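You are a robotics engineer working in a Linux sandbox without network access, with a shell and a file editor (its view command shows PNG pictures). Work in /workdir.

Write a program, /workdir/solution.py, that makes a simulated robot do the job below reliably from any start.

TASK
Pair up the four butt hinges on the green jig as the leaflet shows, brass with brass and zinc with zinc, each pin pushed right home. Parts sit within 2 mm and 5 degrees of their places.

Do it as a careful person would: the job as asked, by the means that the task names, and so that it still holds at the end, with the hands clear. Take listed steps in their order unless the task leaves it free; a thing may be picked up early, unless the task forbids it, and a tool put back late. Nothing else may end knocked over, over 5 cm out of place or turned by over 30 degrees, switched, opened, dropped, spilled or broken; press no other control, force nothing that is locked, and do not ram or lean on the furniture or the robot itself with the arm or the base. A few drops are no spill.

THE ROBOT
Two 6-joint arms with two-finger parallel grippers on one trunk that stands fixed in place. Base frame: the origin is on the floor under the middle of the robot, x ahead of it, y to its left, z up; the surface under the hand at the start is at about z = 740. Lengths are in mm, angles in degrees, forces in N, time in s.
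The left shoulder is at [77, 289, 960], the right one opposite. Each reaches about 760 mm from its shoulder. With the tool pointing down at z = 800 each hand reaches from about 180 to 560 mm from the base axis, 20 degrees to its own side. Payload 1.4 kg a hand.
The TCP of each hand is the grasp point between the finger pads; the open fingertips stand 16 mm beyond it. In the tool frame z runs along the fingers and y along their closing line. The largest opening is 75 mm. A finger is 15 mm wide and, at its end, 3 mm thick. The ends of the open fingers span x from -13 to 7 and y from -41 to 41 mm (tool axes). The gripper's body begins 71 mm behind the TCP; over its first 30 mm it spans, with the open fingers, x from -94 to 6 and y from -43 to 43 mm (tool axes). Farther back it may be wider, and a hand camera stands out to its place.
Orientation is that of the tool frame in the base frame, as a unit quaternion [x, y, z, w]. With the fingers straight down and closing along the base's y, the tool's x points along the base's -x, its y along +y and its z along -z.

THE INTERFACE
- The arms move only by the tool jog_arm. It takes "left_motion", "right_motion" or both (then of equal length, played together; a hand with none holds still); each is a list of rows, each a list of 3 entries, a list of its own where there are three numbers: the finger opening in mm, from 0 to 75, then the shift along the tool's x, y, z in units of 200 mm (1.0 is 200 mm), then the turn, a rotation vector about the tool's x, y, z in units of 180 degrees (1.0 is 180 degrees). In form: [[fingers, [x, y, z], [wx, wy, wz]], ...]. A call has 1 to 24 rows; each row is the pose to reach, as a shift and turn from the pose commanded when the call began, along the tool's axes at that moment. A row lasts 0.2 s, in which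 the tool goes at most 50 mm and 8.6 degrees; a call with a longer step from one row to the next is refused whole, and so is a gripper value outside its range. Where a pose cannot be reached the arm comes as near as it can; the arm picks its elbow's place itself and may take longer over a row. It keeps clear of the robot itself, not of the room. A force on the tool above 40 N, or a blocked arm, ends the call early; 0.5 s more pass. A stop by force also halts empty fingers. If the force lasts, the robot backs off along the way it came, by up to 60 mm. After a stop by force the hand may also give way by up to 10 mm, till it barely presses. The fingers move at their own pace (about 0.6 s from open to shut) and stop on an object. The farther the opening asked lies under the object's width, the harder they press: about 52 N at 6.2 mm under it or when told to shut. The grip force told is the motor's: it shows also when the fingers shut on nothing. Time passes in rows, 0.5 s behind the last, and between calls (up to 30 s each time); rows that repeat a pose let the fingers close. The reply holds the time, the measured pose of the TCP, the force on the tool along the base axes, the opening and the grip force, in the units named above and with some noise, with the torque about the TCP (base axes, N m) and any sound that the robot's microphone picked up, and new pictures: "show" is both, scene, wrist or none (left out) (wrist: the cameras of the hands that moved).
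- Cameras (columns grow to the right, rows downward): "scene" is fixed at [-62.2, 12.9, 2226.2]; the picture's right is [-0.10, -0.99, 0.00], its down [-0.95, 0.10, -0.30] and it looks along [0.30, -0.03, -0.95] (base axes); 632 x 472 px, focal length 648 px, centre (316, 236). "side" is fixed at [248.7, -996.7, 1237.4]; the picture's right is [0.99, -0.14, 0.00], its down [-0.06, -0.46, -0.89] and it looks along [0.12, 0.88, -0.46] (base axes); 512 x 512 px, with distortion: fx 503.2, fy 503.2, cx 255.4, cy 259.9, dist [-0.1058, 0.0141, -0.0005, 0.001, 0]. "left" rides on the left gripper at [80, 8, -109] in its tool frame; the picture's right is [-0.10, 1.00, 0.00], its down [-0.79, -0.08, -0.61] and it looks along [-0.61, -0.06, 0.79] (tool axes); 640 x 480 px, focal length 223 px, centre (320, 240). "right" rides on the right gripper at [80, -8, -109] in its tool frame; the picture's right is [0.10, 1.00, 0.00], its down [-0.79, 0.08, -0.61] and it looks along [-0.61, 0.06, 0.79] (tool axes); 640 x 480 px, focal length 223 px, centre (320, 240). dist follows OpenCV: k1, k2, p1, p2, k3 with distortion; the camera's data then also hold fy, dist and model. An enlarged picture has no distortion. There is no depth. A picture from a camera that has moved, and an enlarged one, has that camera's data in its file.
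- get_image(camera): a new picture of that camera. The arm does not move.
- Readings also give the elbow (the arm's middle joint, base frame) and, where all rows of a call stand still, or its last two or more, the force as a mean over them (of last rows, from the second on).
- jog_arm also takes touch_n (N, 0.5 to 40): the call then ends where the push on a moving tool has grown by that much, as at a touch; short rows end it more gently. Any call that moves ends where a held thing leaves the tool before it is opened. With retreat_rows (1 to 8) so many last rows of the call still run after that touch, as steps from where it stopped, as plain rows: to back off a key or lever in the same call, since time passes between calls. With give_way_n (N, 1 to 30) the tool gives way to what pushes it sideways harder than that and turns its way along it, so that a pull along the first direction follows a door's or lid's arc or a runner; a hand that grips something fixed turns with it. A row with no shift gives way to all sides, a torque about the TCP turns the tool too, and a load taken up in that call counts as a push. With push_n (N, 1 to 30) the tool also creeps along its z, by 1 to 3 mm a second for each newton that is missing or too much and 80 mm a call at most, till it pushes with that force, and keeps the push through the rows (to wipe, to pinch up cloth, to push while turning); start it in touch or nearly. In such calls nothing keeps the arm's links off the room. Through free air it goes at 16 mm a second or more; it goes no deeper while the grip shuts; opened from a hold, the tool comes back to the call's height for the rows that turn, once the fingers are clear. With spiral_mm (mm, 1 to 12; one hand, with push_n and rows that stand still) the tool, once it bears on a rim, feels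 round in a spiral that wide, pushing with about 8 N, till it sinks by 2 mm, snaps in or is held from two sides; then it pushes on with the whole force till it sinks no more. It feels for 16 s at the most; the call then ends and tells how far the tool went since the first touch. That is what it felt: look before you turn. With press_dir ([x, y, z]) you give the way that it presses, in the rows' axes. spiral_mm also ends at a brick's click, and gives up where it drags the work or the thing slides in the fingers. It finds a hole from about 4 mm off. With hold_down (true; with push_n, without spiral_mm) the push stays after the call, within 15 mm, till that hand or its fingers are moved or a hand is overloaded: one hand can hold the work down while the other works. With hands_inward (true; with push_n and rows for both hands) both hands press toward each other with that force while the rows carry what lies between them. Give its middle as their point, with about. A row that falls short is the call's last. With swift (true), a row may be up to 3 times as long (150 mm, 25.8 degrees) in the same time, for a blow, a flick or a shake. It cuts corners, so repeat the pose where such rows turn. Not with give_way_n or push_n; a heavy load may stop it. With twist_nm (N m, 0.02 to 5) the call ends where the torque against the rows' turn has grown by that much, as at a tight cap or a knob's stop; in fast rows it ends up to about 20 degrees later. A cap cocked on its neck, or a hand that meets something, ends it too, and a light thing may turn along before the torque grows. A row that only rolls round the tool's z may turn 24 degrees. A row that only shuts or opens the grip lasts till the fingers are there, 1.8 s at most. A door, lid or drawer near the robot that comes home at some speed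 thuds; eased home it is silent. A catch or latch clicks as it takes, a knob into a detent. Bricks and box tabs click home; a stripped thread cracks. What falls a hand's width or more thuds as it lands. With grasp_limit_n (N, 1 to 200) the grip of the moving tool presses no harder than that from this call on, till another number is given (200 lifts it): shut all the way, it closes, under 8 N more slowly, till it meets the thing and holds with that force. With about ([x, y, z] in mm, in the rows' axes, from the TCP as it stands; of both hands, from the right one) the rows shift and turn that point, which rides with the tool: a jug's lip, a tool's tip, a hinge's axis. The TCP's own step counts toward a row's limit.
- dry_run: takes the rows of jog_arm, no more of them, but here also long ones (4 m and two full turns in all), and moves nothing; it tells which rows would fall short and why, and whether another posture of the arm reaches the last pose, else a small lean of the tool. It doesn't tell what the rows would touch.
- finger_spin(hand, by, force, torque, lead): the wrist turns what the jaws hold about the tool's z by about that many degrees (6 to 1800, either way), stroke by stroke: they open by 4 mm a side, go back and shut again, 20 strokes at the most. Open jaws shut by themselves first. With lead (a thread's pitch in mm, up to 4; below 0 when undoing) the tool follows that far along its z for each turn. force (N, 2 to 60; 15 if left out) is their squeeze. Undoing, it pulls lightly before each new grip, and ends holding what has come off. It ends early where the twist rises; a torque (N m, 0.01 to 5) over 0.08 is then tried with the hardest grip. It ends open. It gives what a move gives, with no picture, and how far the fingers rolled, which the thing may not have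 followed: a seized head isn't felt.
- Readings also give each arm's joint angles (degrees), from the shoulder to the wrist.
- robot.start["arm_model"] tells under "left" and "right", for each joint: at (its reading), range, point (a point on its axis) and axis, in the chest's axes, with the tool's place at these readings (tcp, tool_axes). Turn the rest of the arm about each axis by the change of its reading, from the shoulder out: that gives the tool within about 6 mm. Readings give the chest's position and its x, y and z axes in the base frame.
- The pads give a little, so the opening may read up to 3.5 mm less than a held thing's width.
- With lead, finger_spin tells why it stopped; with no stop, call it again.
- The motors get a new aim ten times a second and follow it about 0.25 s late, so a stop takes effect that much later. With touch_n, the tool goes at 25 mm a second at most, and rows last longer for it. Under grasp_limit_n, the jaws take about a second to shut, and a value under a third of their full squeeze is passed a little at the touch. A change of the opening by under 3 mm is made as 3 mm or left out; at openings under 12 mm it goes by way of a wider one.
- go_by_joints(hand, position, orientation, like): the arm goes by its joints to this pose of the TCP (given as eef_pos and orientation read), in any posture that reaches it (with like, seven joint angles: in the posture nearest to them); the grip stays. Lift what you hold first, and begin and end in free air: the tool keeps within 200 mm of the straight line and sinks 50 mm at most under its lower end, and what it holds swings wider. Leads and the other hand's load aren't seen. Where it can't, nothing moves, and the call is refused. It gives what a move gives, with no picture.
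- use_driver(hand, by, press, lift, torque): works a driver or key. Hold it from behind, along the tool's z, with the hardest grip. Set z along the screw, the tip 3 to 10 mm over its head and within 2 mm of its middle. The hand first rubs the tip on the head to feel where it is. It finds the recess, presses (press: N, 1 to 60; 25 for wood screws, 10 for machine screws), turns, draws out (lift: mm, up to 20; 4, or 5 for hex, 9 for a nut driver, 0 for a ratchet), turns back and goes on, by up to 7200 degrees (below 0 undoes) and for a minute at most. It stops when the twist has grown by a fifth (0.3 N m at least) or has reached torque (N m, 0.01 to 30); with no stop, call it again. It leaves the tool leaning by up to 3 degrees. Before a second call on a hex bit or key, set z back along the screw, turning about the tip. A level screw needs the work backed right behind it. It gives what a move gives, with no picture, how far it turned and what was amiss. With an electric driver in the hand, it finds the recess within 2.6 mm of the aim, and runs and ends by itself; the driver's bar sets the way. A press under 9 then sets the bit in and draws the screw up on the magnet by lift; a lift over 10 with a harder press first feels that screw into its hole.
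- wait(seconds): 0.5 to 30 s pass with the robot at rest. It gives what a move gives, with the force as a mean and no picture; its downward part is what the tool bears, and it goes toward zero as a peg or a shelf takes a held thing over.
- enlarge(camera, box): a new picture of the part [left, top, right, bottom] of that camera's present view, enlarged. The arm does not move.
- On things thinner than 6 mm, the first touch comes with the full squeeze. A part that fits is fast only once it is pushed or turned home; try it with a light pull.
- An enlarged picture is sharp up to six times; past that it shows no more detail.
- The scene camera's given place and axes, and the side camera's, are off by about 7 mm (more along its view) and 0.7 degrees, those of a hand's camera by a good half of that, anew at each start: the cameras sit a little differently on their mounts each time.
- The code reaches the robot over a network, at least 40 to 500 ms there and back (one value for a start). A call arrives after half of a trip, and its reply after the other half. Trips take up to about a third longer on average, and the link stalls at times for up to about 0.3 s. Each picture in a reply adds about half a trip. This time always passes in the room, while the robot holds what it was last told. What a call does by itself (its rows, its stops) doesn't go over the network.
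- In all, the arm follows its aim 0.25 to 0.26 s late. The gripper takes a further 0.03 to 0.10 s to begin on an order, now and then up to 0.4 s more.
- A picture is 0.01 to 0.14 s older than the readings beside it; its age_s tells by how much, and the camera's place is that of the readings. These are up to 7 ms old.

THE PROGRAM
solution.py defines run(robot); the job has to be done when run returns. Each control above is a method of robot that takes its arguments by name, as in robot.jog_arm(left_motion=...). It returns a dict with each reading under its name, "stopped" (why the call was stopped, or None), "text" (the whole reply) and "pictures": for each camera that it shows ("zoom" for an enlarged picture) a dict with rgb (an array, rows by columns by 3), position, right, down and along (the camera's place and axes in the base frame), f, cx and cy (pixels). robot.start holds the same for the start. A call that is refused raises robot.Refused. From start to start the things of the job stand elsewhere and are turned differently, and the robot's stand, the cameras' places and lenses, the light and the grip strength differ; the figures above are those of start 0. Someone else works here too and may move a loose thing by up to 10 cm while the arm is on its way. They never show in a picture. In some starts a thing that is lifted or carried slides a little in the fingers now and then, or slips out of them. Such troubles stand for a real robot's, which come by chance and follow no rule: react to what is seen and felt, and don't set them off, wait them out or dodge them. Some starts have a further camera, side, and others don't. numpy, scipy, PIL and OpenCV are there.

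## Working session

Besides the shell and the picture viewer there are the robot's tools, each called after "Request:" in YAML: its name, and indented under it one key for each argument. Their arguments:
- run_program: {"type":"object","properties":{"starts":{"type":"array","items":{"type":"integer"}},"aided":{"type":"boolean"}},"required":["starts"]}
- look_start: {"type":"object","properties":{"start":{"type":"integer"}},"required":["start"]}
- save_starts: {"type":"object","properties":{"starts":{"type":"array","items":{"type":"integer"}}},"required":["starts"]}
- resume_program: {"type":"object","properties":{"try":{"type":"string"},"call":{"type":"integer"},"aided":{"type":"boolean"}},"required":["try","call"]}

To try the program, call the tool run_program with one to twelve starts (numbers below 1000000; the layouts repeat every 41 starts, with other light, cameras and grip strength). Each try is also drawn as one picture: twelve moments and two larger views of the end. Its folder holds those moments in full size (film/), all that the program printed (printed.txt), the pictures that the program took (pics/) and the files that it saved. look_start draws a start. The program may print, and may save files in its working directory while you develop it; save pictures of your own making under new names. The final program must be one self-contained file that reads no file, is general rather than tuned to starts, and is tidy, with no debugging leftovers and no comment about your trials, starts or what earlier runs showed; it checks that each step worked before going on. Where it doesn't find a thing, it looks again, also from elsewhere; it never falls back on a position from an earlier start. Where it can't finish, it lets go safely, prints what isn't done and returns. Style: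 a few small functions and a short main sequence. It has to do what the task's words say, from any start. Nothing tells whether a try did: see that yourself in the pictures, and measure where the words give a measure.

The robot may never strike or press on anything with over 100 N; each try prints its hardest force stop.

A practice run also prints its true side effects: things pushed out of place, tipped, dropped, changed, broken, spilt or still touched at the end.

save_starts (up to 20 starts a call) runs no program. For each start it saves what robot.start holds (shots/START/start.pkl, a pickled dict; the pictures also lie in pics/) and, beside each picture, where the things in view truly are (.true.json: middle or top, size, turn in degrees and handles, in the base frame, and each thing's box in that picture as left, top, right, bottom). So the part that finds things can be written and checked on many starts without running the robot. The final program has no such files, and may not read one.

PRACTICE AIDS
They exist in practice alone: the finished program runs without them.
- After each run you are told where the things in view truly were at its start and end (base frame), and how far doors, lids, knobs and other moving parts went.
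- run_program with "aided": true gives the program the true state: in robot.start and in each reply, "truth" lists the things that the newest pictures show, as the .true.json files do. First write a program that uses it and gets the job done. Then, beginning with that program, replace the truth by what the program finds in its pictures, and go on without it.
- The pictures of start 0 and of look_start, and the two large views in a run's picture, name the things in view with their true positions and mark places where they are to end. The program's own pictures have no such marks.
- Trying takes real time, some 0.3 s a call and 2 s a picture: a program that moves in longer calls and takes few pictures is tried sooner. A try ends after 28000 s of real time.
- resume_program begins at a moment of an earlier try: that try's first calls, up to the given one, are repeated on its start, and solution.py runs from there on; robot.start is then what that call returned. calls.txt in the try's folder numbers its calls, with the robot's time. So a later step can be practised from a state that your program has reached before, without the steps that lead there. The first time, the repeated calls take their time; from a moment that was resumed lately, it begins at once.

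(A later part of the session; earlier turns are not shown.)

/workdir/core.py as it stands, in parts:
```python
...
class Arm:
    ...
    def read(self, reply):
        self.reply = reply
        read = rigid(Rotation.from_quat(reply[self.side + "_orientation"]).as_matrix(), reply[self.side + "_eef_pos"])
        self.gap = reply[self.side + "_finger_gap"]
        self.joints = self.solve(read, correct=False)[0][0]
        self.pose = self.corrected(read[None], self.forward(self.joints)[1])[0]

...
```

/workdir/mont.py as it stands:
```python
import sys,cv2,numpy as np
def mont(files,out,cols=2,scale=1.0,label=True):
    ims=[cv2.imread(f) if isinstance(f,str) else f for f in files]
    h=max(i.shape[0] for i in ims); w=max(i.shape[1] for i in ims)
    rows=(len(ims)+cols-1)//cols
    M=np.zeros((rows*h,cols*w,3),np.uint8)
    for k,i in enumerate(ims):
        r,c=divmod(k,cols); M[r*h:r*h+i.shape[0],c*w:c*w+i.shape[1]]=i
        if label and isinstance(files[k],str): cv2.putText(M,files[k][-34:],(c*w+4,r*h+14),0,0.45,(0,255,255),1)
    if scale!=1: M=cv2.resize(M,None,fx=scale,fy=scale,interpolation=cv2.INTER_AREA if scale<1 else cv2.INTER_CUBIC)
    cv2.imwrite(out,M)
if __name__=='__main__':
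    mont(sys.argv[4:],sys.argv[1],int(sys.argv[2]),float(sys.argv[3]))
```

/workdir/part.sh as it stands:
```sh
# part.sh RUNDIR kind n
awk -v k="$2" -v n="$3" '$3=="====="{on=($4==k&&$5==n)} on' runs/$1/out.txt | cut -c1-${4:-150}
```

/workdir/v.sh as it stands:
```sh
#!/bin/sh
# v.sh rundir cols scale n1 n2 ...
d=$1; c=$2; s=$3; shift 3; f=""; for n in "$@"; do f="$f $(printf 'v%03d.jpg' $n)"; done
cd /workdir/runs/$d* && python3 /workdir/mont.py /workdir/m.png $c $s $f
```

```bash
cd /workdir; cat parts/e_job.py
```

```text
# ---------------------------------------------------------------- handling the parts

# For each part: where it waits before its home, which point has to hit, and how far that may be off.
ENTRY = {"two": (frame(z=10), frame(y=36), (1.1, 1.1, 3, 2, 2, 1.2)),
         "one": (frame(z=18), frame(), (0.7, 1.1, 3, 2, 2, 1.2)),
         "pin": (frame(-PIN_LENGTH - 6), frame(PIN_LENGTH), (5, 1.2, 1.2, 180, 1.5, 1.5))}
SEATED = np.array([1.2, 1.2, 1.5, 3, 3, 1.5])
# How a leaf is lowered: to which height, with what force, jogged by which forces, and how near to its home.
ONTO_PEGS = (0, 1.5, (2, 3.5), SEATED)
STAGES = {"two": [ONTO_PEGS], "one": [(9.5, 0, (1.3, 2.3), (1.6, 2.2, 12.4, 3, 3, 2)), ONTO_PEGS]}
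YAWS = (-6, -3, 0, 3, 6)
METALS = ("brass", "brass", "zinc", "zinc")
NAMES = {"two": "two-knuckle leaf", "one": "one-knuckle leaf", "pin": "pin"}


def locate(arm, kind, guess, span):
    """Find a loose part with the hand's camera, also if it leans on something."""
    view, fits = arm.look(patch(guess @ MIDDLE[kind], 42 + span, 32 + span)), []
    turns = [(0, 0, 0), (0, 20, 0), (0, -20, 0)] + ([(180, 0, 0)] if kind == "pin" else [(0, 0, 20), (0, 0, -20)])
    for rise, turn in product((0, 14, -12, 28), turns):
        start = frame(z=rise) @ guess @ MIDDLE[kind] @ frame(0, 0, 0, *turn) @ inv(MIDDLE[kind])
        fits.append(view.recognise(kind, start, span, YAWS))
        if fits[-1][1] > 0.67:
            break
    pose, score = max(fits, key=lambda fit: fit[1])
    log("locate", pose, score, len(fits), view=view, items=[(SHAPES[kind], pose)])
    if score < 0.58:
        raise Missing("it is not where it was")
    return pose


def pick(arm, bench, kind, pose, hold):
    """Take a part with this grasp and lift it; return its pose in the hand."""
    arm.hover(pose @ hold)
    pose = locate(arm, kind, pose, 6)
    arm.move(pose @ hold, 4.0, force=(0, 0, 0 if kind == "pin" else -0.7))
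    log("down", inv(pose @ hold) @ arm.pose)
    arm.grip(0)
    log("gripped", arm.gap, inv(pose @ hold) @ arm.pose)
    arm.taken = arm.pose
    bench.missed = [] if arm.holds() else bench.missed + [pose @ hold]
    arm.move(frame(z=60) @ pose @ hold, 8.0)
    miss = (inv(arm.taken) @ pose @ hold)[:3, 3] * (1, 0, 1)        # sideways, the fingers centre the part
    return in_hand(arm, kind, frame(*miss) @ inv(hold))


def in_hand(arm, kind, held, view=None, screen=NOTHING):
    """The pose of the held part in the hand."""
    if not arm.holds():
        raise Trouble("it is not in the fingers")
    guess = arm.pose @ held
    view = view or arm.look(patch(guess @ MIDDLE[kind], 50, 40))
    pose, score = view.find(SHAPES[kind], guess, 5, (-3, 0, 3), screen=screen)
    log("held", inv(guess) @ pose, score, view=view, items=[(SHAPES[kind], pose)])
    if score < 0.35:
        raise Trouble("it does not sit right in the fingers")
    return inv(arm.pose) @ pose


def look_at_station(arm, kind, number):
    spot = arm.jig @ station(number)
    area = patch(spot @ frame(y=-40 * arm.sign), 55, 110) if kind == "pin" else patch(spot, 55, 85)
    return arm.look(np.vstack([area, patch(arm.pose @ frame(z=10), 20, 20)]))


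def find_home(arm, bench, view, kind, number, pose, span=0):
    """Find the jig in a view that shows a part at this pose; return the part's home."""
    work, screen = bench.work(), SHAPES[kind].at(pose)
    jig, score = view.find(work, arm.jig, span, screen=screen)
    if score < 0.52:
        guesses = [frame(z=rise) @ arm.jig for rise in (0, -8, 8)]
        starts = [start for guess in guesses for start in view.search(work, guess, 20, (-3, 0, 3), 3, screen, 1.5)]
        jig, score = view.best(work, [jig] + guesses + starts, screen=screen, reaches=WIDE)
        log("wide", score)
    log("home", inv(jig @ station(number) @ HOME[kind]) @ pose, score, jig, view=view, items=[(bench.work(), jig, screen), (SHAPES[kind], pose)])
    if score < 0.4:
        raise Trouble("the hand does not see the jig")
    arm.jig = jig
    return jig @ station(number) @ HOME[kind]


def observe(arm, bench, kind, number, held, span=0):
    """From one picture: the part's home, and its pose in the hand."""
    view = look_at_station(arm, kind, number)
    held = in_hand(arm, kind, held, view, bench.work().at(arm.jig) if kind == "pin" else NOTHING)
    home = find_home(arm, bench, view, kind, number, arm.pose @ held, span)
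    if kind == "one" and not 2 < offset(home, arm.pose @ held)[2] < 15.5:      # while not bearing on its mate
        mate, score = view.find(SHAPES["two"], home, 20, YAWS, screen=SHAPES[kind].at(arm.pose @ held))
        log("mate", inv(home) @ mate, score)
        if score < 0.4 or not (offset(home, mate) < 1.6 * SEATED).all():
            bench.fitted.remove(("two", number))
            bench.astray["two", number] = Part("two", mate, score)
            raise Trouble("the other leaf has come off its pegs")
    return home, held


def inspect(arm, bench, kind, number):
    """From above a station: a part's home, and where the part lies that was left there."""
    view, guess = look_at_station(arm, kind, number), arm.jig @ station(number) @ HOME[kind]
    home = find_home(arm, bench, view, kind, number, guess, 6)
    if kind == "pin":
        starts = [home @ frame(-x) for x in range(0, 72, 3)]
        pose, score = view.best(PIN_IN_BORE, starts, AXIAL, bench.work().at(arm.jig))
    else:
        pose, score = view.find(SHAPES[kind], home, 8, YAWS)
    log("inspect", inv(home) @ pose, score, view=view, items=[(SHAPES[kind], pose)])
    if score < 0.35:
        raise Trouble("it is not at its station")
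    return home, pose


def steer(arm, bench, kind, number, held, aside):
    """Bring the held part, by sight, to just before the place where it has to slip in."""
    before, nose, allowed = ENTRY[kind]
    home, way = arm.jig @ station(number) @ HOME[kind], -before[:3, 3] / norm(before[:3, 3])
    before = frame(*aside) @ before
    for room, trust in [(7, 1.0), (0, 0.6), (0, 0.45)] + [(0, 0.35)] * 4:
        arm.approach(home @ before @ frame(*-room * way) @ inv(held), way, trust)
        home, held = observe(arm, bench, kind, number, held, 10)
        excess = offset(home @ before @ nose, arm.pose @ held @ nose) - allowed
        if not room and excess.max() < 0:
            break
    if excess[:3].max() > 5:
        raise Trouble("the hand does not get there")
    return home, held


def let_go(arm):
    arm.grip(max(24, arm.gap + 10))
    arm.move(frame(z=45) @ arm.pose, 10.0)


def lay_down(arm, kind, held, pose):
    arm.travel(frame(z=30) @ pose @ inv(held))
    arm.move(pose @ inv(in_hand(arm, kind, held)), 4.0, force=(0, 0, -3.0))
    let_go(arm)


def lower(arm, bench, kind, number, held, aside):
    """Lower a leaf, and jog it where it catches; if it does not go down, lift it again and return its miss."""
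    home, held = steer(arm, bench, kind, number, held, aside)
    for height, press, jogs, allowed in STAGES[kind]:
        arm.move(home @ frame(*aside) @ frame(z=height) @ inv(held), 3.0, force=(0, 0, -press))
        for jog in (*jogs, None):
            home, held = observe(arm, bench, kind, number, held)
            if (offset(home, arm.pose @ held) < allowed).all():
                break
            miss = (inv(home) @ arm.pose @ held)[:3, 3] * (1, 1, 0)
            if jog is None or norm(miss) > 2.3:
                arm.move(home @ frame(z=20) @ inv(held), 4.0)
                return miss
            arm.nudge(-jog * home[:3, :3] @ miss / norm(miss))
    return None


def seat_leaf(arm, bench, kind, number, held):
    """Set a leaf on its pegs."""
    arm.travel(arm.jig @ station(number) @ frame(z=40) @ inv(held))
    aside = np.array([-0.3 if kind == "one" else 0, 0, 0])      # aim short: soft joints yield outward
    for _ in range(8):
        miss = lower(arm, bench, kind, number, held, aside)
        if miss is None:
            break
        aside = np.clip(aside - 0.3 * np.clip(miss, -1.5, 1.5), -1.0, 1.0)
    else:
        raise Trouble("it does not go onto its pegs")
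    let_go(arm)
    home, pose = inspect(arm, bench, kind, number)
    if not (offset(home, pose) < SEATED).all():
        bench.astray[kind, number] = Part(kind, pose, 1.0)
        raise Trouble("it does not lie flat on its pegs")


def seat_pin(arm, bench, kind, number, held):
    """Start a pin in its bore and push it home."""
    started, tip, clear = frame(13 - PIN_LENGTH), frame(PIN_LENGTH), frame(-PIN_LENGTH - 18)
    arm.travel(arm.jig @ station(number) @ HOME[kind] @ clear @ inv(held))
    aside = np.array([0, 0, 2.0])          # aim high: soft joints let the tip sag
    for _ in range(5):
        home, held = steer(arm, bench, kind, number, held, aside)
        arm.move(home @ frame(*aside) @ started @ inv(held), 3.0)
        with suppress(Trouble):
            if arm.holds():
                home, held = observe(arm, bench, kind, number, held)
            miss = (inv(home @ started @ tip) @ arm.pose @ held @ tip)[:3, 3]
            if not arm.holds() or (np.abs(miss) < (8, 5, 6)).all():
                break
            aside = np.clip(aside - np.clip(miss, -3.5, 3.5) * (0, 0.25, 0.35), (0, -2.2, -1), (0, 2.2, 4.5))
        arm.move(home @ clear @ inv(held), 5.0)
    else:
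        raise Trouble("it does not find the bore")
    push_home(arm, bench, number, home, held)


def push_home(arm, bench, number, home, held):
    """Push a pin that has started in its bore, till its head is seen against the knuckle."""
    for depth in (-42, -20):
        if arm.holds():
            arm.move(home @ frame(depth) @ inv(held), 4.0, force=(0, 0, -0.5))
            with suppress(Trouble):
                home = find_home(arm, bench, look_at_station(arm, "pin", number), "pin", number, arm.pose @ held)
    for force, allowed in ((6, 1.0), (8, 1.5), (10, 1.7), (10, 1.7)):
        for push in (force, 3):
            if arm.holds():
                arm.move(home @ inv(held), 4.0, force=(push, 0, -0.5))
        let_go(arm)
        home, pose = inspect(arm, bench, "pin", number)
        if offset(home, pose)[0] < allowed:
            return
        held = held @ frame(apply(inv(held), (-7, 0, FINGERTIP))[0] + 4)      # fingers 4 mm short of the knuckle
        arm.hover(pose @ inv(held))
        arm.move(pose @ inv(held), 4.0)
        arm.grip(0)
    let_go(arm)
    print(f"Not done: the pin of station {number + 1} is in its bore, but not right home")


def sightings(arm, bench, kind, survey):
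    """Views in which to seek a part, the likeliest first, what each seems to show, and the least score to trust."""
    yield survey, [part for part in bench.loose if part.kind == kind], 0.5
    for rest in (part for part in bench.loose if (part.kind, kind) == ("rest", "pin")):
        view = bench.look(rest.pose, 70, 70)
        yield view, [Part(kind, *view.recognise(kind, rest.pose @ frame(*at), stray=FLAT)) for at in GROOVES], 0.36
        yield view, hunt(view, kind, rest.pose @ frame(z=REST_HEIGHT), 60, (-4, 0, 4, 176, 180, 184), 1.0), 0.36
    spots = [frame(x, y * arm.sign, TABLE) for y in (250, 50, 450) for x in (340, 520, 700)]
    for spot in spots:
        view = bench.look(spot, 140, 140)
        yield view, bench.strays(view, kind, spot, 110), 0.48
    for spot in spots:
        if arm.solve(frame(z=170) @ spot @ DOWN)[1][0]:
            arm.opening = 75.0
            arm.travel(frame(z=170) @ spot @ DOWN)
            view = arm.look(patch(spot, 140, 140))
            yield view, bench.strays(view, kind, spot, 110), 0.52


def candidates(arm, bench, kind, number, surveys):
    """Where a part may lie: first of all where one has turned up since the first survey, or was left astray."""
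    if len(surveys) > 1:
        parts = bench.strays(surveys[-1].since(surveys[0]), kind, bench.side(arm.sign), 330, (0, JIG_HEIGHT + 4))
        log("strays", *[(part.pose, part.score) for part in distinct(parts)], view=surveys[-1], items=[(SHAPES[kind], part.pose) for part in distinct(parts)[:1]])
        yield from (part for part in distinct(parts)[:1] if part.score > 0.3)
    if (kind, number) in bench.astray:
        yield bench.astray[kind, number]
    for view, parts, least in sightings(arm, bench, kind, surveys[-1]):
        log("parts", *[(part.pose, part.score, view.metal(SHAPES[kind], part.pose)) for part in distinct(parts) if part.score > 0.3], view=view, items=[(SHAPES[kind], part.pose) for part in distinct(parts) if part.score > 0.3])
        parts = [part for part in distinct(parts)
                 if part.score > least and view.metal(SHAPES[kind], part.pose) == METALS[number]]
        yield from sorted(parts, key=lambda part: apart(part.pose, bench.jig))


def fetch(arm, bench, part, home):
    """Take a part so that it can go to its home, if need be by way of a better place on the bench."""
    bench.loose = [other for other in bench.loose if other.kind == "rest" or apart(centre(other), centre(part)) > 30]
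    for _ in range(5):
        hold, lay = plan(arm, bench, part, [home, home @ ENTRY[part.kind][0]])
        arm.opening = 39.0 if is_endwise(hold) else 28.0
        arm.travel(frame(z=45) @ part.pose @ hold)
        pose = locate(arm, part.kind, part.pose, 22)
        if offset(part.pose, pose)[[2, 4, 5] if part.kind == "pin" else [2, 3, 4, 5]].max() < 10:
            held = pick(arm, bench, part.kind, pose, hold)
            if lay is None:
                return held
            lay_down(arm, part.kind, held, pose := lay)
        part = part._replace(pose=pose)
    raise Trouble("there is no good way to grasp it")


def withdraw(arm):
    """Put back what the hand still holds, and take the hand out of the way."""
    if arm.holds():
        arm.rise(TABLE + 80)
        arm.move(frame(z=60) @ arm.taken, 20.0)
        arm.move(arm.taken, 6.0, force=(0, 0, -1.0))
    if arm.opening == 0:
        let_go(arm)
    arm.park()


def fit_part(arm, bench, kind, number):
    """Bring one part to its place on the jig, trying again where a step does not work."""
    surveys, tried = [], []
    for _ in range(12):
        if kind == "one" and ("two", number) not in bench.fitted:
            fit_part(arm, bench, "two", number)
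            if ("two", number) not in bench.fitted:
                return
            surveys = []
        try:
            log("=====", kind, number)
            surveys.append(bench.survey(arm.sign))
            log("survey", *[(part.kind, part.pose, round(part.score, 2)) for part in bench.loose], view=surveys[-1], items=[(SHAPES[part.kind], part.pose) for part in bench.loose])
            part = next((part for part in candidates(arm, bench, kind, number, surveys)
                         if sum(norm((centre(part) - spot)[:3, 3]) < 10 for spot in tried) < 4), None)
            if part is None:
                return
            tried.append(centre(part))
            held = fetch(arm, bench, part, arm.jig @ station(number) @ HOME[kind])
            (seat_pin if kind == "pin" else seat_leaf)(arm, bench, kind, number, held)
            bench.fitted.add((kind, number))
            return
        except (*FAULTS, arm.robot.Refused) as trouble:
            print(f"station {number + 1}, {METALS[number]} {NAMES[kind]}: {trouble}")
            if isinstance(trouble, Missing):
                tried.append(tried[-1])
        finally:
            withdraw(arm)


def prepare(robot, arms):
    """Clear the view, find the jig, and let each hand learn its own errors."""
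    for span, height, least in ((170, 60, 0.7), (170, 80, 0.65), (260, 70, 0.6), (260, 50, 0.35)):
        try:
            for arm in arms:
                arm.park()
            bench = Bench(robot, span)
            for arm in arms:
                calibrate(arm, bench, height, least)
            if apart(bench.jig, Bench(robot, span).jig) > 5:
                raise Trouble("the jig has moved")
            bench.shift(((arms[0].jig + arms[1].jig) / 2 - bench.jig)[:3, 3])
            return bench
        except (*FAULTS, robot.Refused) as trouble:
            print(trouble)
    for arm in arms:
        arm.park()
    return None


def run(robot):
    arms = [Arm(robot, "left"), Arm(robot, "right")]
    bench = prepare(robot, arms)
    if bench is None:
        print("Not done: no hinge is paired up")
        return
    stations = [0, 1, 2, 3]
    for kind in ("two", "one", "pin"):
        for number in stations:
            fit_part(arms[number // 2], bench, kind, number)
            log("state", arms, bench)
        stations = [number for number in stations if (kind, number) in bench.fitted]
    for kind, number in product(NAMES, range(4)):
        if (kind, number) not in bench.fitted:
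            print(f"Not done: the {METALS[number]} {NAMES[kind]} of station {number + 1}")
```

```bash
cd /workdir; ls runs/036_start2054 | head -20; ls runs/036_start2054 | wc -l; sh part.sh 036_start2054 pin 2 220 | head -90
```

```text
calls.txt
film
film.png
out.txt
pics
printed.txt
solution.py
state124.pkl
state156.pkl
state194.pkl
state223.pkl
state253.pkl
state283.pkl
state320.pkl
state39.pkl
state399.pkl
state480.pkl
state75.pkl
state99.pkl
v001.jpg
603
 688 c320 =====  pin 2
 688 c321 survey #192 [two (598.9 -380.8 740.0|y81.1 p-0.0 r0.0) 0.52]
 688 c321 parts #193
 688 c322 parts #194
 688 c323 parts #195
 688 c324 parts #196 [(613.8 -358.8 747.1|y178.2 p3.1 r0.0) 0.40 brass] [(657.5 -261.0 747.0|y20.0 p-4.7 r-0.6) 0.39 zinc] [(650.5 -257.4 746.7|y113.8 p-5.9 r0.1) 0.37 zinc]
 688 c325 parts #197
 688 c326 parts #198
 688 c327 parts #199 [(634.7 -0.1 747.2|y-85.2 p-7.8 r0.0) 0.43 brass] [(595.6 20.4 747.0|y108.4 p-14.7 r-0.1) 0.43 zinc] [(621.5 -113.2 747.0|y116.5 p-13.1 r-0.3) 0.39 zinc] [(649.7 -91.7 747.0|y-0.1 p-1.4 r-0.1) 0.33 z
 688 c328 parts #200 [(236.8 -338.3 746.9|y-77.8 p-8.6 r0.1) 0.32 zinc]
 688 c329 parts #201 [(621.9 -374.0 747.0|y171.9 p1.9 r0.1) 0.50 brass] [(615.8 -416.3 747.1|y172.2 p1.3 r-0.8) 0.42 zinc]
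 688 c330 parts #202 [(715.4 -391.7 747.0|y-0.5 p-4.7 r0.0) 0.62 zinc] [(719.6 -392.7 747.0|y-89.9 p4.0 r-0.4) 0.52 zinc]
 688 c330 plan  [4.43 (-14.2 0.0 10.6|y180.0 p40.0 r180.0) None]
 713 c333 locate #203 (753.3 -397.9 743.7|y2.2 p10.9 r0.7) 0.49 16
station 3, zinc pin: it is not where it was
 726 c335 =====  pin 2
 726 c336 survey #204 [two (599.0 -380.8 740.0|y81.2 p-0.0 r0.0) 0.52]
 726 c336 strays #205 [(700.7 -438.0 747.0|y173.7 p3.7 r-0.1) 0.35] [(700.4 -400.6 747.0|y176.5 p4.9 r-0.6) 0.28] [(712.0 -394.3 747.0|y-81.2 p-3.4 r-0.1) 0.23]
 726 c336 plan  [9.93 (3.6 -0.0 10.6|y-0.0 p40.0 r180.0) (470.2 -477.1 747.0|y60.0 p0.0 r0.0)]
 745 c339 locate #206 (722.8 -443.2 758.0|y173.0 p-22.6 r0.1) 0.46 16
station 3, zinc pin: it is not where it was
 759 c341 =====  pin 2
 759 c342 survey #207 [rest (591.4 -391.8 740.0|y-8.0 p0.0 r0.0) 0.52]
 759 c342 strays #208 [(726.8 -391.4 747.0|y-91.0 p3.4 r0.1) 0.55] [(722.2 -389.9 747.2|y4.9 p-3.5 r-0.9) 0.46] [(757.2 -647.1 747.0|y-145.0 p0.0 r0.0) 0.00] [(741.2 -623.1 747.0|y-145.0 p0.0 r0.0) 0.00]
station 3, zinc pin: there is no way to grasp it
 773 c344 =====  pin 2
 773 c345 survey #209 [two (598.9 -380.8 740.0|y81.2 p-0.0 r0.0) 0.51]
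 773 c345 strays #210 [(726.8 -391.3 747.0|y-91.0 p3.4 r0.1) 0.55] [(722.2 -389.8 747.3|y5.7 p-3.2 r-0.5) 0.42] [(757.2 -647.1 747.0|y-145.0 p0.0 r0.0) 0.00] [(741.2 -623.1 747.0|y-145.0 p0.0 r0.0) 0.00]
station 3, zinc pin: there is no way to grasp it
 786 c347 =====  pin 2
 786 c348 survey #211 [rest (591.4 -391.8 740.0|y-8.0 p0.0 r0.0) 0.52]
 786 c348 strays #212 [(726.9 -391.3 747.0|y-91.2 p3.4 r0.1) 0.56] [(722.1 -389.4 747.2|y3.9 p-4.1 r-0.6) 0.43] [(757.2 -647.1 747.0|y-145.0 p0.0 r0.0) 0.00] [(741.2 -623.1 747.0|y-145.0 p0.0 r0.0) 0.00]
station 3, zinc pin: there is no way to grasp it
 800 c350 =====  pin 2
 800 c351 survey #213 [rest (591.4 -391.8 740.0|y-8.0 p0.0 r0.0) 0.52]
 800 c351 strays #214 [(726.8 -391.4 747.0|y-91.0 p3.2 r0.1) 0.53] [(722.1 -389.8 747.2|y5.9 p-1.6 r-0.8) 0.38] [(757.2 -647.1 747.0|y-145.0 p0.0 r0.0) 0.00] [(739.2 -621.1 747.0|y-145.0 p0.0 r0.0) 0.00]
station 3, zinc pin: there is no way to grasp it
 814 c353 =====  pin 2
 814 c354 survey #215 [two (598.9 -380.8 740.0|y81.1 p-0.0 r0.0) 0.52]
 814 c354 strays #216 [(726.9 -391.3 747.0|y-91.2 p3.4 r0.1) 0.56] [(722.2 -389.8 747.2|y5.5 p-3.0 r-1.2) 0.41] [(757.2 -647.1 747.0|y-145.0 p0.0 r0.0) 0.00] [(741.2 -623.1 747.0|y-145.0 p0.0 r0.0) 0.00]
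 814 c354 parts #217
 814 c355 parts #218
 814 c356 parts #219
 814 c357 parts #220 [(613.8 -358.7 747.1|y178.3 p2.3 r0.0) 0.42 brass] [(658.7 -267.1 747.1|y11.1 p-3.3 r-0.1) 0.42 zinc] [(650.9 -257.4 747.0|y111.0 p-5.4 r-0.1) 0.39 zinc]
 814 c358 parts #221
 814 c359 parts #222
 814 c360 parts #223 [(639.5 -57.2 747.0|y94.9 p-6.3 r-0.0) 0.45 zinc] [(619.2 -114.6 746.9|y116.7 p-12.3 r-0.2) 0.37 zinc] [(649.9 -91.7 747.0|y0.0 p-0.5 r-0.5) 0.32 zinc]
 814 c361 parts #224 [(235.2 -337.4 747.0|y-79.9 p-6.2 r-0.0) 0.31 zinc]
 814 c362 parts #225 [(622.1 -373.9 747.0|y172.0 p2.3 r0.0) 0.51 brass] [(615.2 -420.4 747.0|y172.0 p0.4 r-0.4) 0.44 zinc]
 814 c363 parts #226 [(722.6 -390.0 747.0|y-1.7 p0.0 r-0.0) 0.56 zinc] [(726.9 -394.3 746.8|y-91.5 p3.2 r0.1) 0.54 zinc]
 814 c363 plan  [7.85 (-14.2 0.0 10.6|y180.0 p40.0 r180.0) None]
 840 c366    STOP short  (-25.9 -4.8 -3.4|y-0.2 p-4.6 r0.5) time_s: 840.4
left_eef_pos: [143.3, 553.9, 945.8]
left_orientation: [-0.549, 0.835, 0.003, 0.027]
left_contact_force: [-0.1, 0.3, 0.1]
left_moment: [0.0, 0.01, 0.02]
left_finger_gap: 23.6
left_grasp_force: 0.1
left_joint angles: [-72.0, 6.6, 0.0, 105.0, 65.9, 88.4, -5.2]
left_elbow: [76.0, 348.0, 12
 842 c368 locate #227 (743.0 -393.2 751.6|y2.5 p13.1 r1.4) 0.48 16
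station 3, zinc pin: it is not where it was
 857 c371 =====  pin 2
 857 c372 survey #228 [two (551.6 -382.5 740.0|y65.8 p-0.0 r0.0) 0.52]
 857 c372 strays #229 [(590.0 -420.5 747.0|y30.1 p0.2 r-0.0) 0.54] [(725.1 -330.1 747.0|y-150.4 p6.8 r0.3) 0.49] [(735.8 -348.9 747.0|y-149.4 p6.8 r0.0) 0.46]
 857 c372 plan  [0.17 (-12.9 0.0 11.6|y180.0 p20.0 r180.0) None]
 871 c373    STOP short  (23.1 16.0 14.2|y1.4 p5.6 r-3.9) time_s: 871.1
left_eef_pos: [143.3, 553.9, 945.7]
left_orientation: [-0.549, 0.835, 0.002, 0.026]
left_contact_force: [-0.5, 0.9, 0.3]
left_moment: [0.03, -0.01, 0.02]
left_finger_gap: 23.6
left_grasp_force: 0.1
left_joint angles: [-72.0, 6.7, 0.0, 105.0, 65.9, 88.4, -5.3]
left_elbow: [76.0, 348.0, 
 874 c376 locate #230 (596.1 -393.6 747.5|y39.1 p21.4 r3.1) 0.38 16
station 3, zinc pin: it is not where it was
 886 c378 =====  pin 2
 886 c379 survey #231 [two (551.6 -382.5 740.0|y65.8 p-0.0 r0.0) 0.51]
 886 c379 strays #232 [(598.9 -418.3 747.0|y32.0 p-0.4 r0.0) 0.47] [(734.6 -329.1 747.0|y-151.9 p6.9 r0.1) 0.46]
 886 c379 plan  [0.33 (-12.9 0.0 11.6|y180.0 p20.0 r180.0) None]
 900 c382 locate #233 (605.3 -397.5 737.6|y42.3 p21.3 r3.6) 0.36 16
station 3, zinc pin: it is not where it was
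 912 c384 =====  pin 2
 912 c385 survey #234 [two (551.6 -382.5 740.0|y65.7 p-0.0 r0.0) 0.52]
 912 c385 strays #235 [(600.4 -416.0 747.0|y27.7 p-0.3 r0.0) 0.49] [(741.8 -337.2 747.0|y-151.2 p7.2 r0.4) 0.48] [(591.0 -398.6 747.0|y28.4 p-0.4 r-0.1) 0.46]
 912 c385 plan  [0.27 (-12.9 0.0 11.6|y180.0 p20.0 r180.0) None]
 928 c388 locate #236 (614.2 -383.4 731.9|y38.7 p26.7 r3.8) 0.47 16
station 3, zinc pin: it is not where it was
 941 c390 =====  pin 2
```

```bash
cd /workdir; grep -n "survey" runs/036_start2054/out.txt | cut -c1-330 | head -16; sh v.sh 036_start2054 2 1.0 192 201 203 207
```

```text
6:  68 c18 survey #5 [one (306.9 341.7 740.0|y5.8 p0.0 r-0.0) 0.82] [one (354.2 34.3 740.0|y-5.5 p0.0 r-0.0) 0.80] [two (395.8 202.8 740.0|y-2.1 p0.0 r-0.0) 0.72] [two (451.6 323.2 740.0|y-104.3 p0.0 r0.0) 0.70] [rest (605.6 266.3 740.0|y-9.7 p0.0 r0.0) 0.52] [rest (565.6 53.2 740.0|y-176.7 p-0.0 r0.0) 0.38]
23: 115 c40 survey #18 [one (306.8 341.7 740.0|y5.9 p0.0 r-0.0) 0.82] [one (354.2 34.3 740.0|y-5.4 p0.0 r-0.0) 0.80] [two (451.6 323.1 740.0|y-104.2 p0.0 r0.0) 0.70] [rest (605.6 266.3 740.0|y-9.8 p0.0 r0.0) 0.52] [rest (565.0 56.5 740.0|y-175.7 p0.0 r0.0) 0.36]
48: 190 c76 survey #39 [one (368.4 -525.1 740.0|y-45.8 p0.0 r0.0) 0.75] [one (415.1 -386.2 740.0|y-50.9 p0.0 r-0.0) 0.74] [two (357.3 -233.3 740.0|y8.1 p0.0 r-0.0) 0.69] [two (484.7 -534.1 740.0|y-92.5 p-0.0 r0.0) 0.64] [rest (591.4 -391.8 740.0|y-8.0 p0.0 r0.0) 0.52]
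67: 240 c100 survey #54 [one (415.1 -386.2 740.0|y-50.9 p0.0 r0.0) 0.76] [one (368.4 -525.1 740.0|y-45.8 p0.0 r-0.0) 0.74] [two (484.7 -534.1 740.0|y-92.5 p-0.0 r0.0) 0.63] [rest (591.4 -391.8 740.0|y-8.1 p0.0 r0.0) 0.52]
86: 291 c125 survey #69 [one (306.9 341.7 740.0|y5.9 p0.0 r-0.0) 0.82] [one (354.2 34.3 740.0|y-5.5 p-0.0 r-0.0) 0.81] [rest (605.6 266.2 740.0|y-9.8 p0.0 r0.0) 0.51] [rest (565.0 57.1 740.0|y-175.6 p0.0 r-0.0) 0.38]
115: 350 c157 survey #90 [one (306.9 341.7 740.0|y5.9 p0.0 r-0.0) 0.81] [rest (605.6 266.3 740.0|y-9.7 p0.0 r0.0) 0.52] [rest (564.7 52.3 740.0|y-175.1 p-0.0 r-0.0) 0.40]
154: 423 c195 survey #117 [one (415.1 -386.2 740.0|y-50.9 p0.0 r-0.0) 0.75] [one (368.4 -525.1 740.0|y-45.8 p0.0 r0.0) 0.75] [rest (591.4 -391.8 740.0|y-8.0 p0.0 r0.0) 0.52]
181: 480 c224 survey #136 [one (368.4 -525.1 740.0|y-45.8 p0.0 r0.0) 0.75] [rest (591.4 -391.8 740.0|y-8.0 p0.0 r0.0) 0.52]
211: 536 c254 survey #157 [rest (605.6 266.3 740.0|y-9.8 p0.0 r0.0) 0.51]
231: 600 c284 survey #173
255: 688 c321 survey #192 [two (598.9 -380.8 740.0|y81.1 p-0.0 r0.0) 0.52]
270: 726 c336 survey #204 [two (599.0 -380.8 740.0|y81.2 p-0.0 r0.0) 0.52]
276: 759 c342 survey #207 [rest (591.4 -391.8 740.0|y-8.0 p0.0 r0.0) 0.52]
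280: 773 c345 survey #209 [two (598.9 -380.8 740.0|y81.2 p-0.0 r0.0) 0.51]
284: 786 c348 survey #211 [rest (591.4 -391.8 740.0|y-8.0 p0.0 r0.0) 0.52]
288: 800 c351 survey #213 [rest (591.4 -391.8 740.0|y-8.0 p0.0 r0.0) 0.52]
```

View /workdir/m.png

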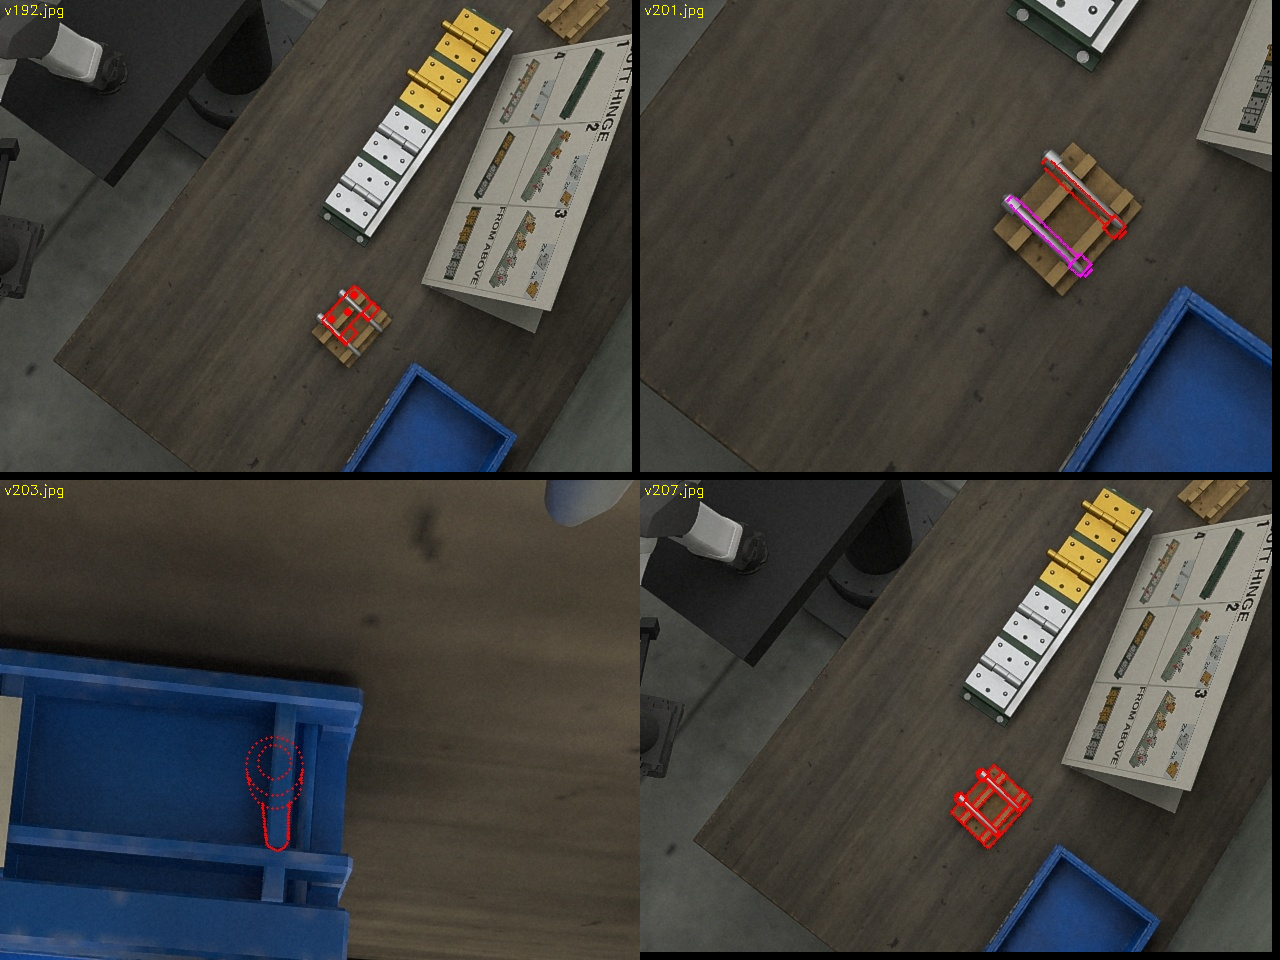

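```bash
cd /workdir; ls runs | sed 's/_start.*//' | sort | uniq -c | tr '\n' ' '; echo; cat dbg.py | head -80; cat z47.py; ls runs/036_start2054/pics | head; python3 - <<'E'
import glob,re
n=miss=0
for f in sorted(glob.glob('runs/03[0-9]_*/out.txt')+glob.glob('runs/029_*/out.txt')):
    L=open(f).read().split('\n')
    for i,l in enumerate(L):
        if '=====  pin' in l:
            s=L[i+1]; n+=1
            r=re.findall(r'\[(\w+) \(([-\d.]+) ([-\d.]+) [^\]]*\) ([\d.]+)\]',s)
            if not any(k=='rest' and abs(float(y))>150 and float(sc)>0.42 for k,x,y,sc in r) and '2054' not in f:
                miss+=1; print(f[5:-8], l.split('=====')[1], [(k,int(float(x)),int(float(y)),sc) for k,x,y,sc in r])
print(n,miss)
E
```

```text
      1 002       1 003       1 004       1 005       3 006       1 007      12 008       1 009       1 010       1 011       2 013       1 015       8 019       1 020       1 021       8 022       1 023       1 024       8 025       4 026      12 027       4 028      12 029      12 030      12 031       6 033       4 034      12 035      12 036 
import sys,pickle,json,numpy as np,cv2
import core
from core import *
np.set_printoptions(precision=1,suppress=True,linewidth=200)
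def P(p): 
    e=Rotation.from_matrix(p[:3,:3]).as_euler('ZYX',degrees=True)
    return '(%.1f %.1f %.1f|y%.1f p%.1f r%.1f)'%(*p[:3,3],*e)
def draw(v,items,scale=1):
    im=v.rgb[...,::-1].copy()
    if scale!=1: im=cv2.resize(im,None,fx=scale,fy=scale,interpolation=cv2.INTER_CUBIC)
    cols=[(0,0,255),(255,0,255),(255,255,0),(0,255,0),(0,255,255)]
    for k,(shape,pose,screen) in enumerate(items):
        e=v.visible(shape,pose,screen)
        for p in v.pixels(pose,e[:,:3]): cv2.circle(im,tuple(int(round(c)) for c in (p+.5)*scale-.5),1,cols[k%5],-1)
    return im
def truth(s,name):
    return [t for t in json.load(open(f'/workdir/shots/{s%41}/pics/000_scene.true.json'))['things'] if name in t['name']]
import time,os
STATE={'n':0,'t0':time.time(),'robot':None,'pics':True,'keep':True}
def fmt(x):
    if isinstance(x,np.ndarray) and x.shape==(4,4): return P(x)
    if isinstance(x,(tuple,list)): return '['+' '.join(fmt(y) for y in x)+']'
    if isinstance(x,(float,np.floating)): return '%.2f'%x
    return str(x)
def log(name,*a,view=None,items=()):
    tag=''
    if name=='=====': STATE['part']=a
    if name=='state':
        r=STATE['robot']; save_state(*a,r,'state%d.pkl'%r.n); return
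    if view is not None:
        STATE['n']+=1; tag='#%d'%STATE['n']
        items=[(i[0],i[1],i[2] if len(i)>2 else NOTHING) for i in items]
        if STATE['pics']: cv2.imwrite('v%03d.jpg'%STATE['n'],draw(view,items))
        if STATE['keep']: pickle.dump((name,cv2.imencode('.png',view.rgb)[1],view.lens,view.pose,view.screen,items),open('v%03d.pkl'%STATE['n'],'wb'))
    r=STATE['robot']
    print('%4.0f c%d'%(r.t,r.n) if r else '',name,tag,*[fmt(x) for x in a])
def loadview(f):
    name,png,lens,pose,screen,items=pickle.load(open(f,'rb'))
    v=View(dict(rgb=cv2.imdecode(png,-1),f=lens[0,0],cx=lens[0,2]+.5,cy=lens[1,2]+.5),pose,screen); return name,v,items
core.log=log
class Spy:
    def __init__(s,robot): s.r=robot; s.t=0; s.n=0; STATE['robot']=s; sys.stdout=open('out.txt','w',buffering=1)
    def __getattr__(s,k):
        v=getattr(s.r,k)
        if k in('start','Refused'): return v
        def f(**kw):
            if k=='jog_arm' and STATE.get('slip') and (r:=STATE['slip'](s,kw)): return r
            r=v(**kw); s.n+=1; s.t=r.get('time_s',s.t) or s.t
            if r.get('stopped'): print('   STOP',r['stopped'])
            return r
        return f
def loadpic(f):
    d=json.load(open(f[:-4]+'.json')); d['rgb']=cv2.imread(f)[...,::-1].copy(); return d
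def save_state(arms,bench,robot,name='state.pkl'):
    pickle.dump(([(a.mount,a.twist,a.jig,a.aim,a.lead,a.opening) for a in arms],bench.jig,bench.camera,robot.start,bench.fitted,robot.n),open(name,'wb'))
def restore(robot,f):
    A,jig,cam,start,*more=pickle.load(open(f,'rb'))
    now=robot.start; robot.start=start
    arms=[Arm(robot,s) for s in('left','right')]
    for a,st in zip(arms,A):
        a.mount,a.twist,a.jig,a.aim,a.lead=st[:5]; a.opening=st[5] if len(st)>5 else 24.; a.read(now if 'left_eef_pos' in now else robot.wait(seconds=.5))
    b=Bench.__new__(Bench); b.robot,b.camera,b.jig,b.loose,b.astray,b.missed=robot,cam,jig,[],{},[]
    b.fitted=more[0] if more else set(product(('two','one'),range(4)))
    return arms,b
def fake_slips(seed,which=None,ncalls=(1,2,2,2,3,4)):
    """dev only: open the fingers once per part at a random moment of carrying"""
    rng=np.random.default_rng(seed); S=dict(done=set(),left=None)
    def hook(s,kw):
        key=next(iter(kw)); rows=kw[key]; part=STATE.get('part')
        if rows[0][0]!=0: S['left']=None; return
        if part in S['done'] or (which and part not in which) or max(np.abs(r[1]).max() for r in rows)<.01: return
        if S['left'] is None: S['left']=rng.choice(ncalls)
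        S['left']-=1
        if S['left']>0: return
        S['done'].add(part); k=int(rng.integers(len(rows)//3,len(rows))); rows=rows[:min(k+1,18)]
        r=s.r.jog_arm(**{key:rows+[[22.]+rows[-1][1:]]*3+[[0.]+rows[-1][1:]]*3}); s.n+=1
        print('   FAKE SLIP at',r[key[:-6]+'eef_pos']); r=dict(r); r['stopped']='fake slip'; return r
    STATE['slip']=hook
# pins on the rest: dataset and variants
import glob,re,os
from dbg import *
from multiprocessing import Pool
def parse(t):
    m=re.search(r'\((\S+) (\S+) (\S+)\|y(\S+) p(\S+) r([^)]+)\)',t); return frame(*map(float,m.groups()))
def cases():
    C=[]
    for f in sorted(glob.glob('runs/0[23][0-9]_*/out.txt')):
        if f[5:8]<'029': continue
        s=int(f.split('start')[1].split('/')[0]); L=open(f).read().splitlines(); seen=set()
        for i,l in enumerate(L):
            w=l.split()
            if len(w)>4 and w[2]=='=====' and w[3]=='pin' and w[4] not in seen:
                seen.add(w[4]); rs=re.findall(r'\[rest (\([^)]*\)) (\S+)\]',L[i+1])
                if not rs: print('no rest',f,w[4]); continue
                C.append((f[:-7]+'v%03d.pkl'%int(L[i+3].split()[3][1:]),s,int(w[4]),parse(rs[0][0]),float(rs[0][1]),len(rs)))
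    return C
def old(v,rest): return hunt(v,'pin',rest@frame(z=REST_HEIGHT),60,(-4,0,4,176,180,184),1.0)
def grooves(v,rest):
    starts=[rest@frame(yaw=yaw)@frame(-35.2,y,REST_HEIGHT) for yaw in (0,180) for y in (25,-25)]
    return [Part('pin',*v.recognise('pin',s,stray=FLAT)) for s in starts]
def ahead(v,rest): return grooves(v,rest)[:2]
def one(c):
    f,s,n,rest,sc,k=c; name,v,items=loadview(f); metal=METALS[n]
    T=[frame(*t['centre'],t['yaw']+90) for t in truth(s,metal+' hinge pin')]
    out=[]
    for fn in VAR:
        ps=[p for p in distinct(fn(v,rest)) if p.score>.3]
        out.append([(any(apart(centre(p),t)<22 and offset(t,p.pose)[5]<10 for t in T),round(p.score,2),v.metal(PIN,p.pose)==metal) for p in ps])
    return out,offset(T[0],rest)[5]
VAR=[old,grooves,ahead]
if __name__=='__main__':
    C=cases(); print(len(C),'rest scores',np.round(np.percentile([c[4] for c in C],[0,2,10,50]),2),'several rests',sum(c[5]>1 for c in C))
    with Pool(2) as P_: R=P_.map(one,C)
    print('rest reversed',sum(r[1]>90 for r in R))
    for k,fn in enumerate(VAR):
        miss=[];false=[];ts=[]
        for c,(r,_) in zip(C,R):
            good=[p for p in r[k] if p[0] and p[1]>.36 and p[2]]; ts+=[p[1] for p in good]
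            if len(good)<2-c[2]%2: miss.append((c[0][5:-4],c[2],r[k]))
            false+=[p[1] for p in r[k] if p[1]>.36 and p[2] and not p[0]]
        print(fn.__name__,'missed',len(miss),'false',len(false),sorted(false)[-5:],'true',np.percentile(ts,[0,2,10,50]).round(2)); [print('  ',m) for m in miss[:8]]
000_left.json
000_left.png
000_right.json
000_right.png
000_scene.json
000_scene.png
000_side.json
000_side.png
007_zoom.json
007_zoom.png
029_start95   pin 3 [('rest', 652, -290, '0.37')]
029_start95   pin 3 [('rest', 652, -290, '0.40')]
033_start16   pin 0 [('rest', 613, 144, '0.56')]
033_start16   pin 1 [('rest', 613, 144, '0.51')]
034_start16   pin 0 [('rest', 613, 144, '0.57')]
034_start16   pin 1 [('rest', 613, 144, '0.51')]
275 6
```

```bash
cd /workdir; grep -v "^left_\|^right_" runs/036_start2051/out.txt | awk '$3=="====="{on=($4=="pin"&&$5==3)} on' | cut -c1-230 | head -70
```

```text
 940 c407 =====  pin 3
 940 c408 survey #226 [rest (552.7 -295.8 740.0|y-1.9 p0.0 r-0.0) 0.52]
 940 c408 parts #227
 940 c409 parts #228 [(518.1 -266.7 766.0|y-1.6 p0.0 r-0.0) 0.41 brass]
 940 c409 parts #229 [(580.3 -268.5 766.0|y178.4 p-0.0 r0.0) 0.45 brass]
 940 c410 parts #230
 940 c411 parts #231
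 940 c412 parts #232 [(713.6 -291.2 747.0|y-0.4 p-5.7 r-1.6) 0.55 zinc] [(721.2 -297.1 746.6|y-91.3 p-5.2 r-0.2) 0.53 zinc]
 940 c412 plan  [4.29 (-13.9 0.0 11.0|y180.0 p35.0 r180.0) None]
 958 c415 locate #233 (740.3 -286.8 735.7|y4.2 p14.6 r-0.3) 0.49 16
station 4, zinc pin: it is not where it was
 972 c417 =====  pin 3
 972 c418 survey #234 [rest (552.7 -295.8 740.0|y-2.0 p0.0 r-0.0) 0.52]
 972 c418 strays #235 [(725.3 -300.5 747.0|y-92.3 p-7.4 r0.1) 0.58] [(711.1 -497.0 747.0|y-30.2 p3.7 r0.1) 0.29] [(706.4 -278.2 747.0|y-91.1 p10.8 r-0.1) 0.25]
station 4, zinc pin: there is no way to grasp it
 986 c420 =====  pin 3
 986 c421 survey #236 [rest (552.7 -295.8 740.0|y-2.0 p0.0 r-0.0) 0.52]
 986 c421 strays #237 [(725.3 -300.5 747.0|y-92.3 p-7.4 r-0.2) 0.55] [(711.2 -497.0 747.0|y-29.9 p2.4 r0.1) 0.27] [(706.4 -278.3 747.0|y-91.1 p10.8 r-0.1) 0.24]
station 4, zinc pin: there is no way to grasp it
 999 c423 =====  pin 3
 999 c424 survey #238 [rest (552.7 -295.9 740.0|y-2.0 p0.0 r-0.0) 0.52]
 999 c424 strays #239 [(725.4 -300.5 747.0|y-92.5 p-8.0 r0.2) 0.57] [(710.1 -505.0 747.0|y-30.4 p-5.9 r-0.0) 0.31] [(706.4 -278.3 747.0|y-91.1 p10.7 r-0.1) 0.24]
station 4, zinc pin: there is no way to grasp it
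1015 c426 =====  pin 3
1015 c427 survey #240 [rest (552.7 -295.8 740.0|y-2.0 p0.0 r-0.0) 0.53]
1015 c427 strays #241 [(725.3 -300.5 747.0|y-92.2 p-7.7 r0.1) 0.58] [(710.2 -504.6 747.0|y-30.7 p-5.7 r-0.0) 0.30] [(706.4 -278.3 747.0|y-91.1 p10.7 r-0.1) 0.26]
station 4, zinc pin: there is no way to grasp it
1029 c429 =====  pin 3
1029 c430 survey #242 [rest (552.7 -295.8 740.0|y-2.0 p0.0 r-0.0) 0.51]
1029 c430 strays #243 [(725.3 -300.5 747.0|y-92.2 p-7.0 r0.0) 0.56] [(710.0 -506.0 747.1|y-30.2 p-8.5 r-0.1) 0.35] [(706.4 -278.3 747.0|y-91.1 p10.7 r-0.1) 0.24]
1029 c430 parts #244
1029 c431 parts #245 [(518.1 -266.7 766.0|y-1.6 p0.0 r-0.0) 0.40 brass]
1029 c431 parts #246 [(580.3 -268.5 766.0|y178.4 p-0.0 r0.0) 0.43 brass]
1029 c432 parts #247
1029 c433 parts #248
1029 c434 parts #249 [(725.4 -297.4 746.6|y-92.2 p-6.9 r0.1) 0.60 zinc]
1029 c435 parts #250 [(441.4 9.0 746.5|y88.4 p-7.5 r0.2) 0.58 zinc]
1029 c435 plan  [225.00 (-12.6 0.0 11.5|y180.0 p15.0 r180.0) None]
1057 c439 locate #251 (442.4 -10.5 731.1|y88.8 p-11.6 r0.1) 0.37 16
station 4, zinc pin: it is not where it was
1071 c442 =====  pin 3
1071 c443 survey #252 [rest (552.7 -295.8 740.0|y-1.9 p0.0 r-0.0) 0.52]
1071 c443 strays #253 [(725.4 -300.5 747.0|y-92.4 p-8.0 r0.2) 0.57] [(711.1 -497.8 747.0|y-27.8 p4.7 r0.2) 0.27] [(706.4 -278.3 747.0|y-91.1 p10.8 r-0.1) 0.26]
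1071 c443 parts #254
1071 c444 parts #255 [(518.1 -266.7 766.0|y-1.6 p0.0 r-0.0) 0.41 brass]
1071 c444 parts #256 [(595.8 -268.8 766.0|y178.5 p0.0 r0.0) 0.44 zinc]
1071 c444 plan  [4.80 (-4.4 -0.0 11.6|y-0.0 p20.0 r180.0) (421.1 -201.2 747.0|y-60.0 p0.0 r0.0)]
1089 c446 locate #257 (521.1 -265.2 766.7|y-1.9 p-0.4 r-0.0) 0.78 4
1089 c446 plan  [0.00 (-12.6 0.0 11.5|y180.0 p15.0 r180.0) None]
1093 c448 locate #258 (522.2 -267.8 767.9|y-1.8 p-0.1 r-0.0) 0.85 1
1097 c450 locate #259 (521.1 -268.0 765.6|y-2.0 p0.1 r-0.0) 0.84 1
1099 c451 down  (2.9 0.1 0.2|y0.1 p0.6 r-0.1)
1101 c452 gripped  12.60 (2.5 0.2 0.2|y0.2 p0.5 r-0.1)
1104 c454 held #260 (-0.3 -0.1 0.3|y-0.4 p-0.4 r0.0) 0.85
1112 c458 held #261 (1.1 0.1 -0.8|y0.0 p-0.2 r-0.0) 0.74
1112 c458 home #262 (-92.4 2.7 2.0|y0.4 p-0.2 r-0.1) 0.61 (490.7 50.7 769.3|y-0.7 p0.1 r0.3)
1119 c460 held #263 (-0.3 -0.0 0.3|y0.0 p0.0 r-0.0) 0.80
1119 c460 home #264 (-81.6 -0.2 2.7|y0.1 p-0.1 r-0.0) 0.62 (490.6 50.9 769.5|y-0.7 p0.1 r0.2)
1126 c462 held #265 (-0.1 -0.0 0.0|y0.1 p0.3 r0.0) 0.83
1126 c462 home #266 (-62.7 -0.1 1.4|y0.0 p0.2 r0.0) 0.62 (489.8 51.1 769.6|y-0.5 p0.1 r0.3)
1131 c464 home #267 (-41.5 -0.4 0.2|y0.1 p-0.3 r0.3) 0.65 (490.0 51.5 769.8|y-0.5 p0.1 r0.3)
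1134 c466 home #268 (-20.0 -0.2 0.2|y0.2 p-0.1 r0.4) 0.66 (489.5 51.7 769.9|y-0.7 p0.1 r0.2)
1144 c471 home #269 (1.2 -2.7 -1.5|y-0.3 p-0.1 r-0.1) 0.67 (487.5 54.6 771.6|y-0.4 p0.2 r0.2)
1144 c471 inspect #270 (-0.4 -0.5 -0.1|y0.2 p0.1 r0.0) 0.78
real 1743.6170880794525
```

```bash
cd /workdir; sh v.sh 036_start2051 2 1.0 228 232 235 250; grep -n "=====  pin 1" -A12 runs/036_start2054/out.txt | cut -c1-200
```

```text
230: 600 c283 =====  pin 1
231- 600 c284 survey #173
232- 600 c284 parts #174
233- 600 c285 parts #175
234- 600 c286 parts #176
235- 600 c287 parts #177 [(638.6 294.0 747.0|y169.2 p-2.9 r0.9) 0.51 brass] [(679.4 217.3 747.0|y-84.6 p-15.4 r0.1) 0.41 zinc] [(620.8 220.2 747.0|y71.1 p-3.9 r-0.0) 0.36 brass] [(629.7 199.7 747.0|y7
236- 600 c287 plan  [6.34 (-0.4 -0.0 11.4|y-0.0 p30.0 r180.0) (480.0 279.4 747.0|y80.0 p0.0 r0.0)]
237- 619 c290 locate #178 (574.8 299.0 768.8|y-10.0 p-0.3 r-0.9) 0.79 4
238- 619 c290 plan  [0.00 (-12.6 0.0 11.5|y180.0 p15.0 r180.0) None]
239- 623 c293 locate #179 (574.7 300.1 768.2|y-9.7 p-0.3 r-0.9) 0.77 1
240- 630 c296 locate #180 (574.1 298.6 767.3|y-9.9 p-0.0 r-0.9) 0.75 1
241- 632 c297 down  (1.5 -0.0 0.7|y-0.2 p0.4 r-0.1)
242- 634 c298 gripped  12.70 (2.0 -0.1 1.1|y-0.2 p0.5 r-0.0)
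```

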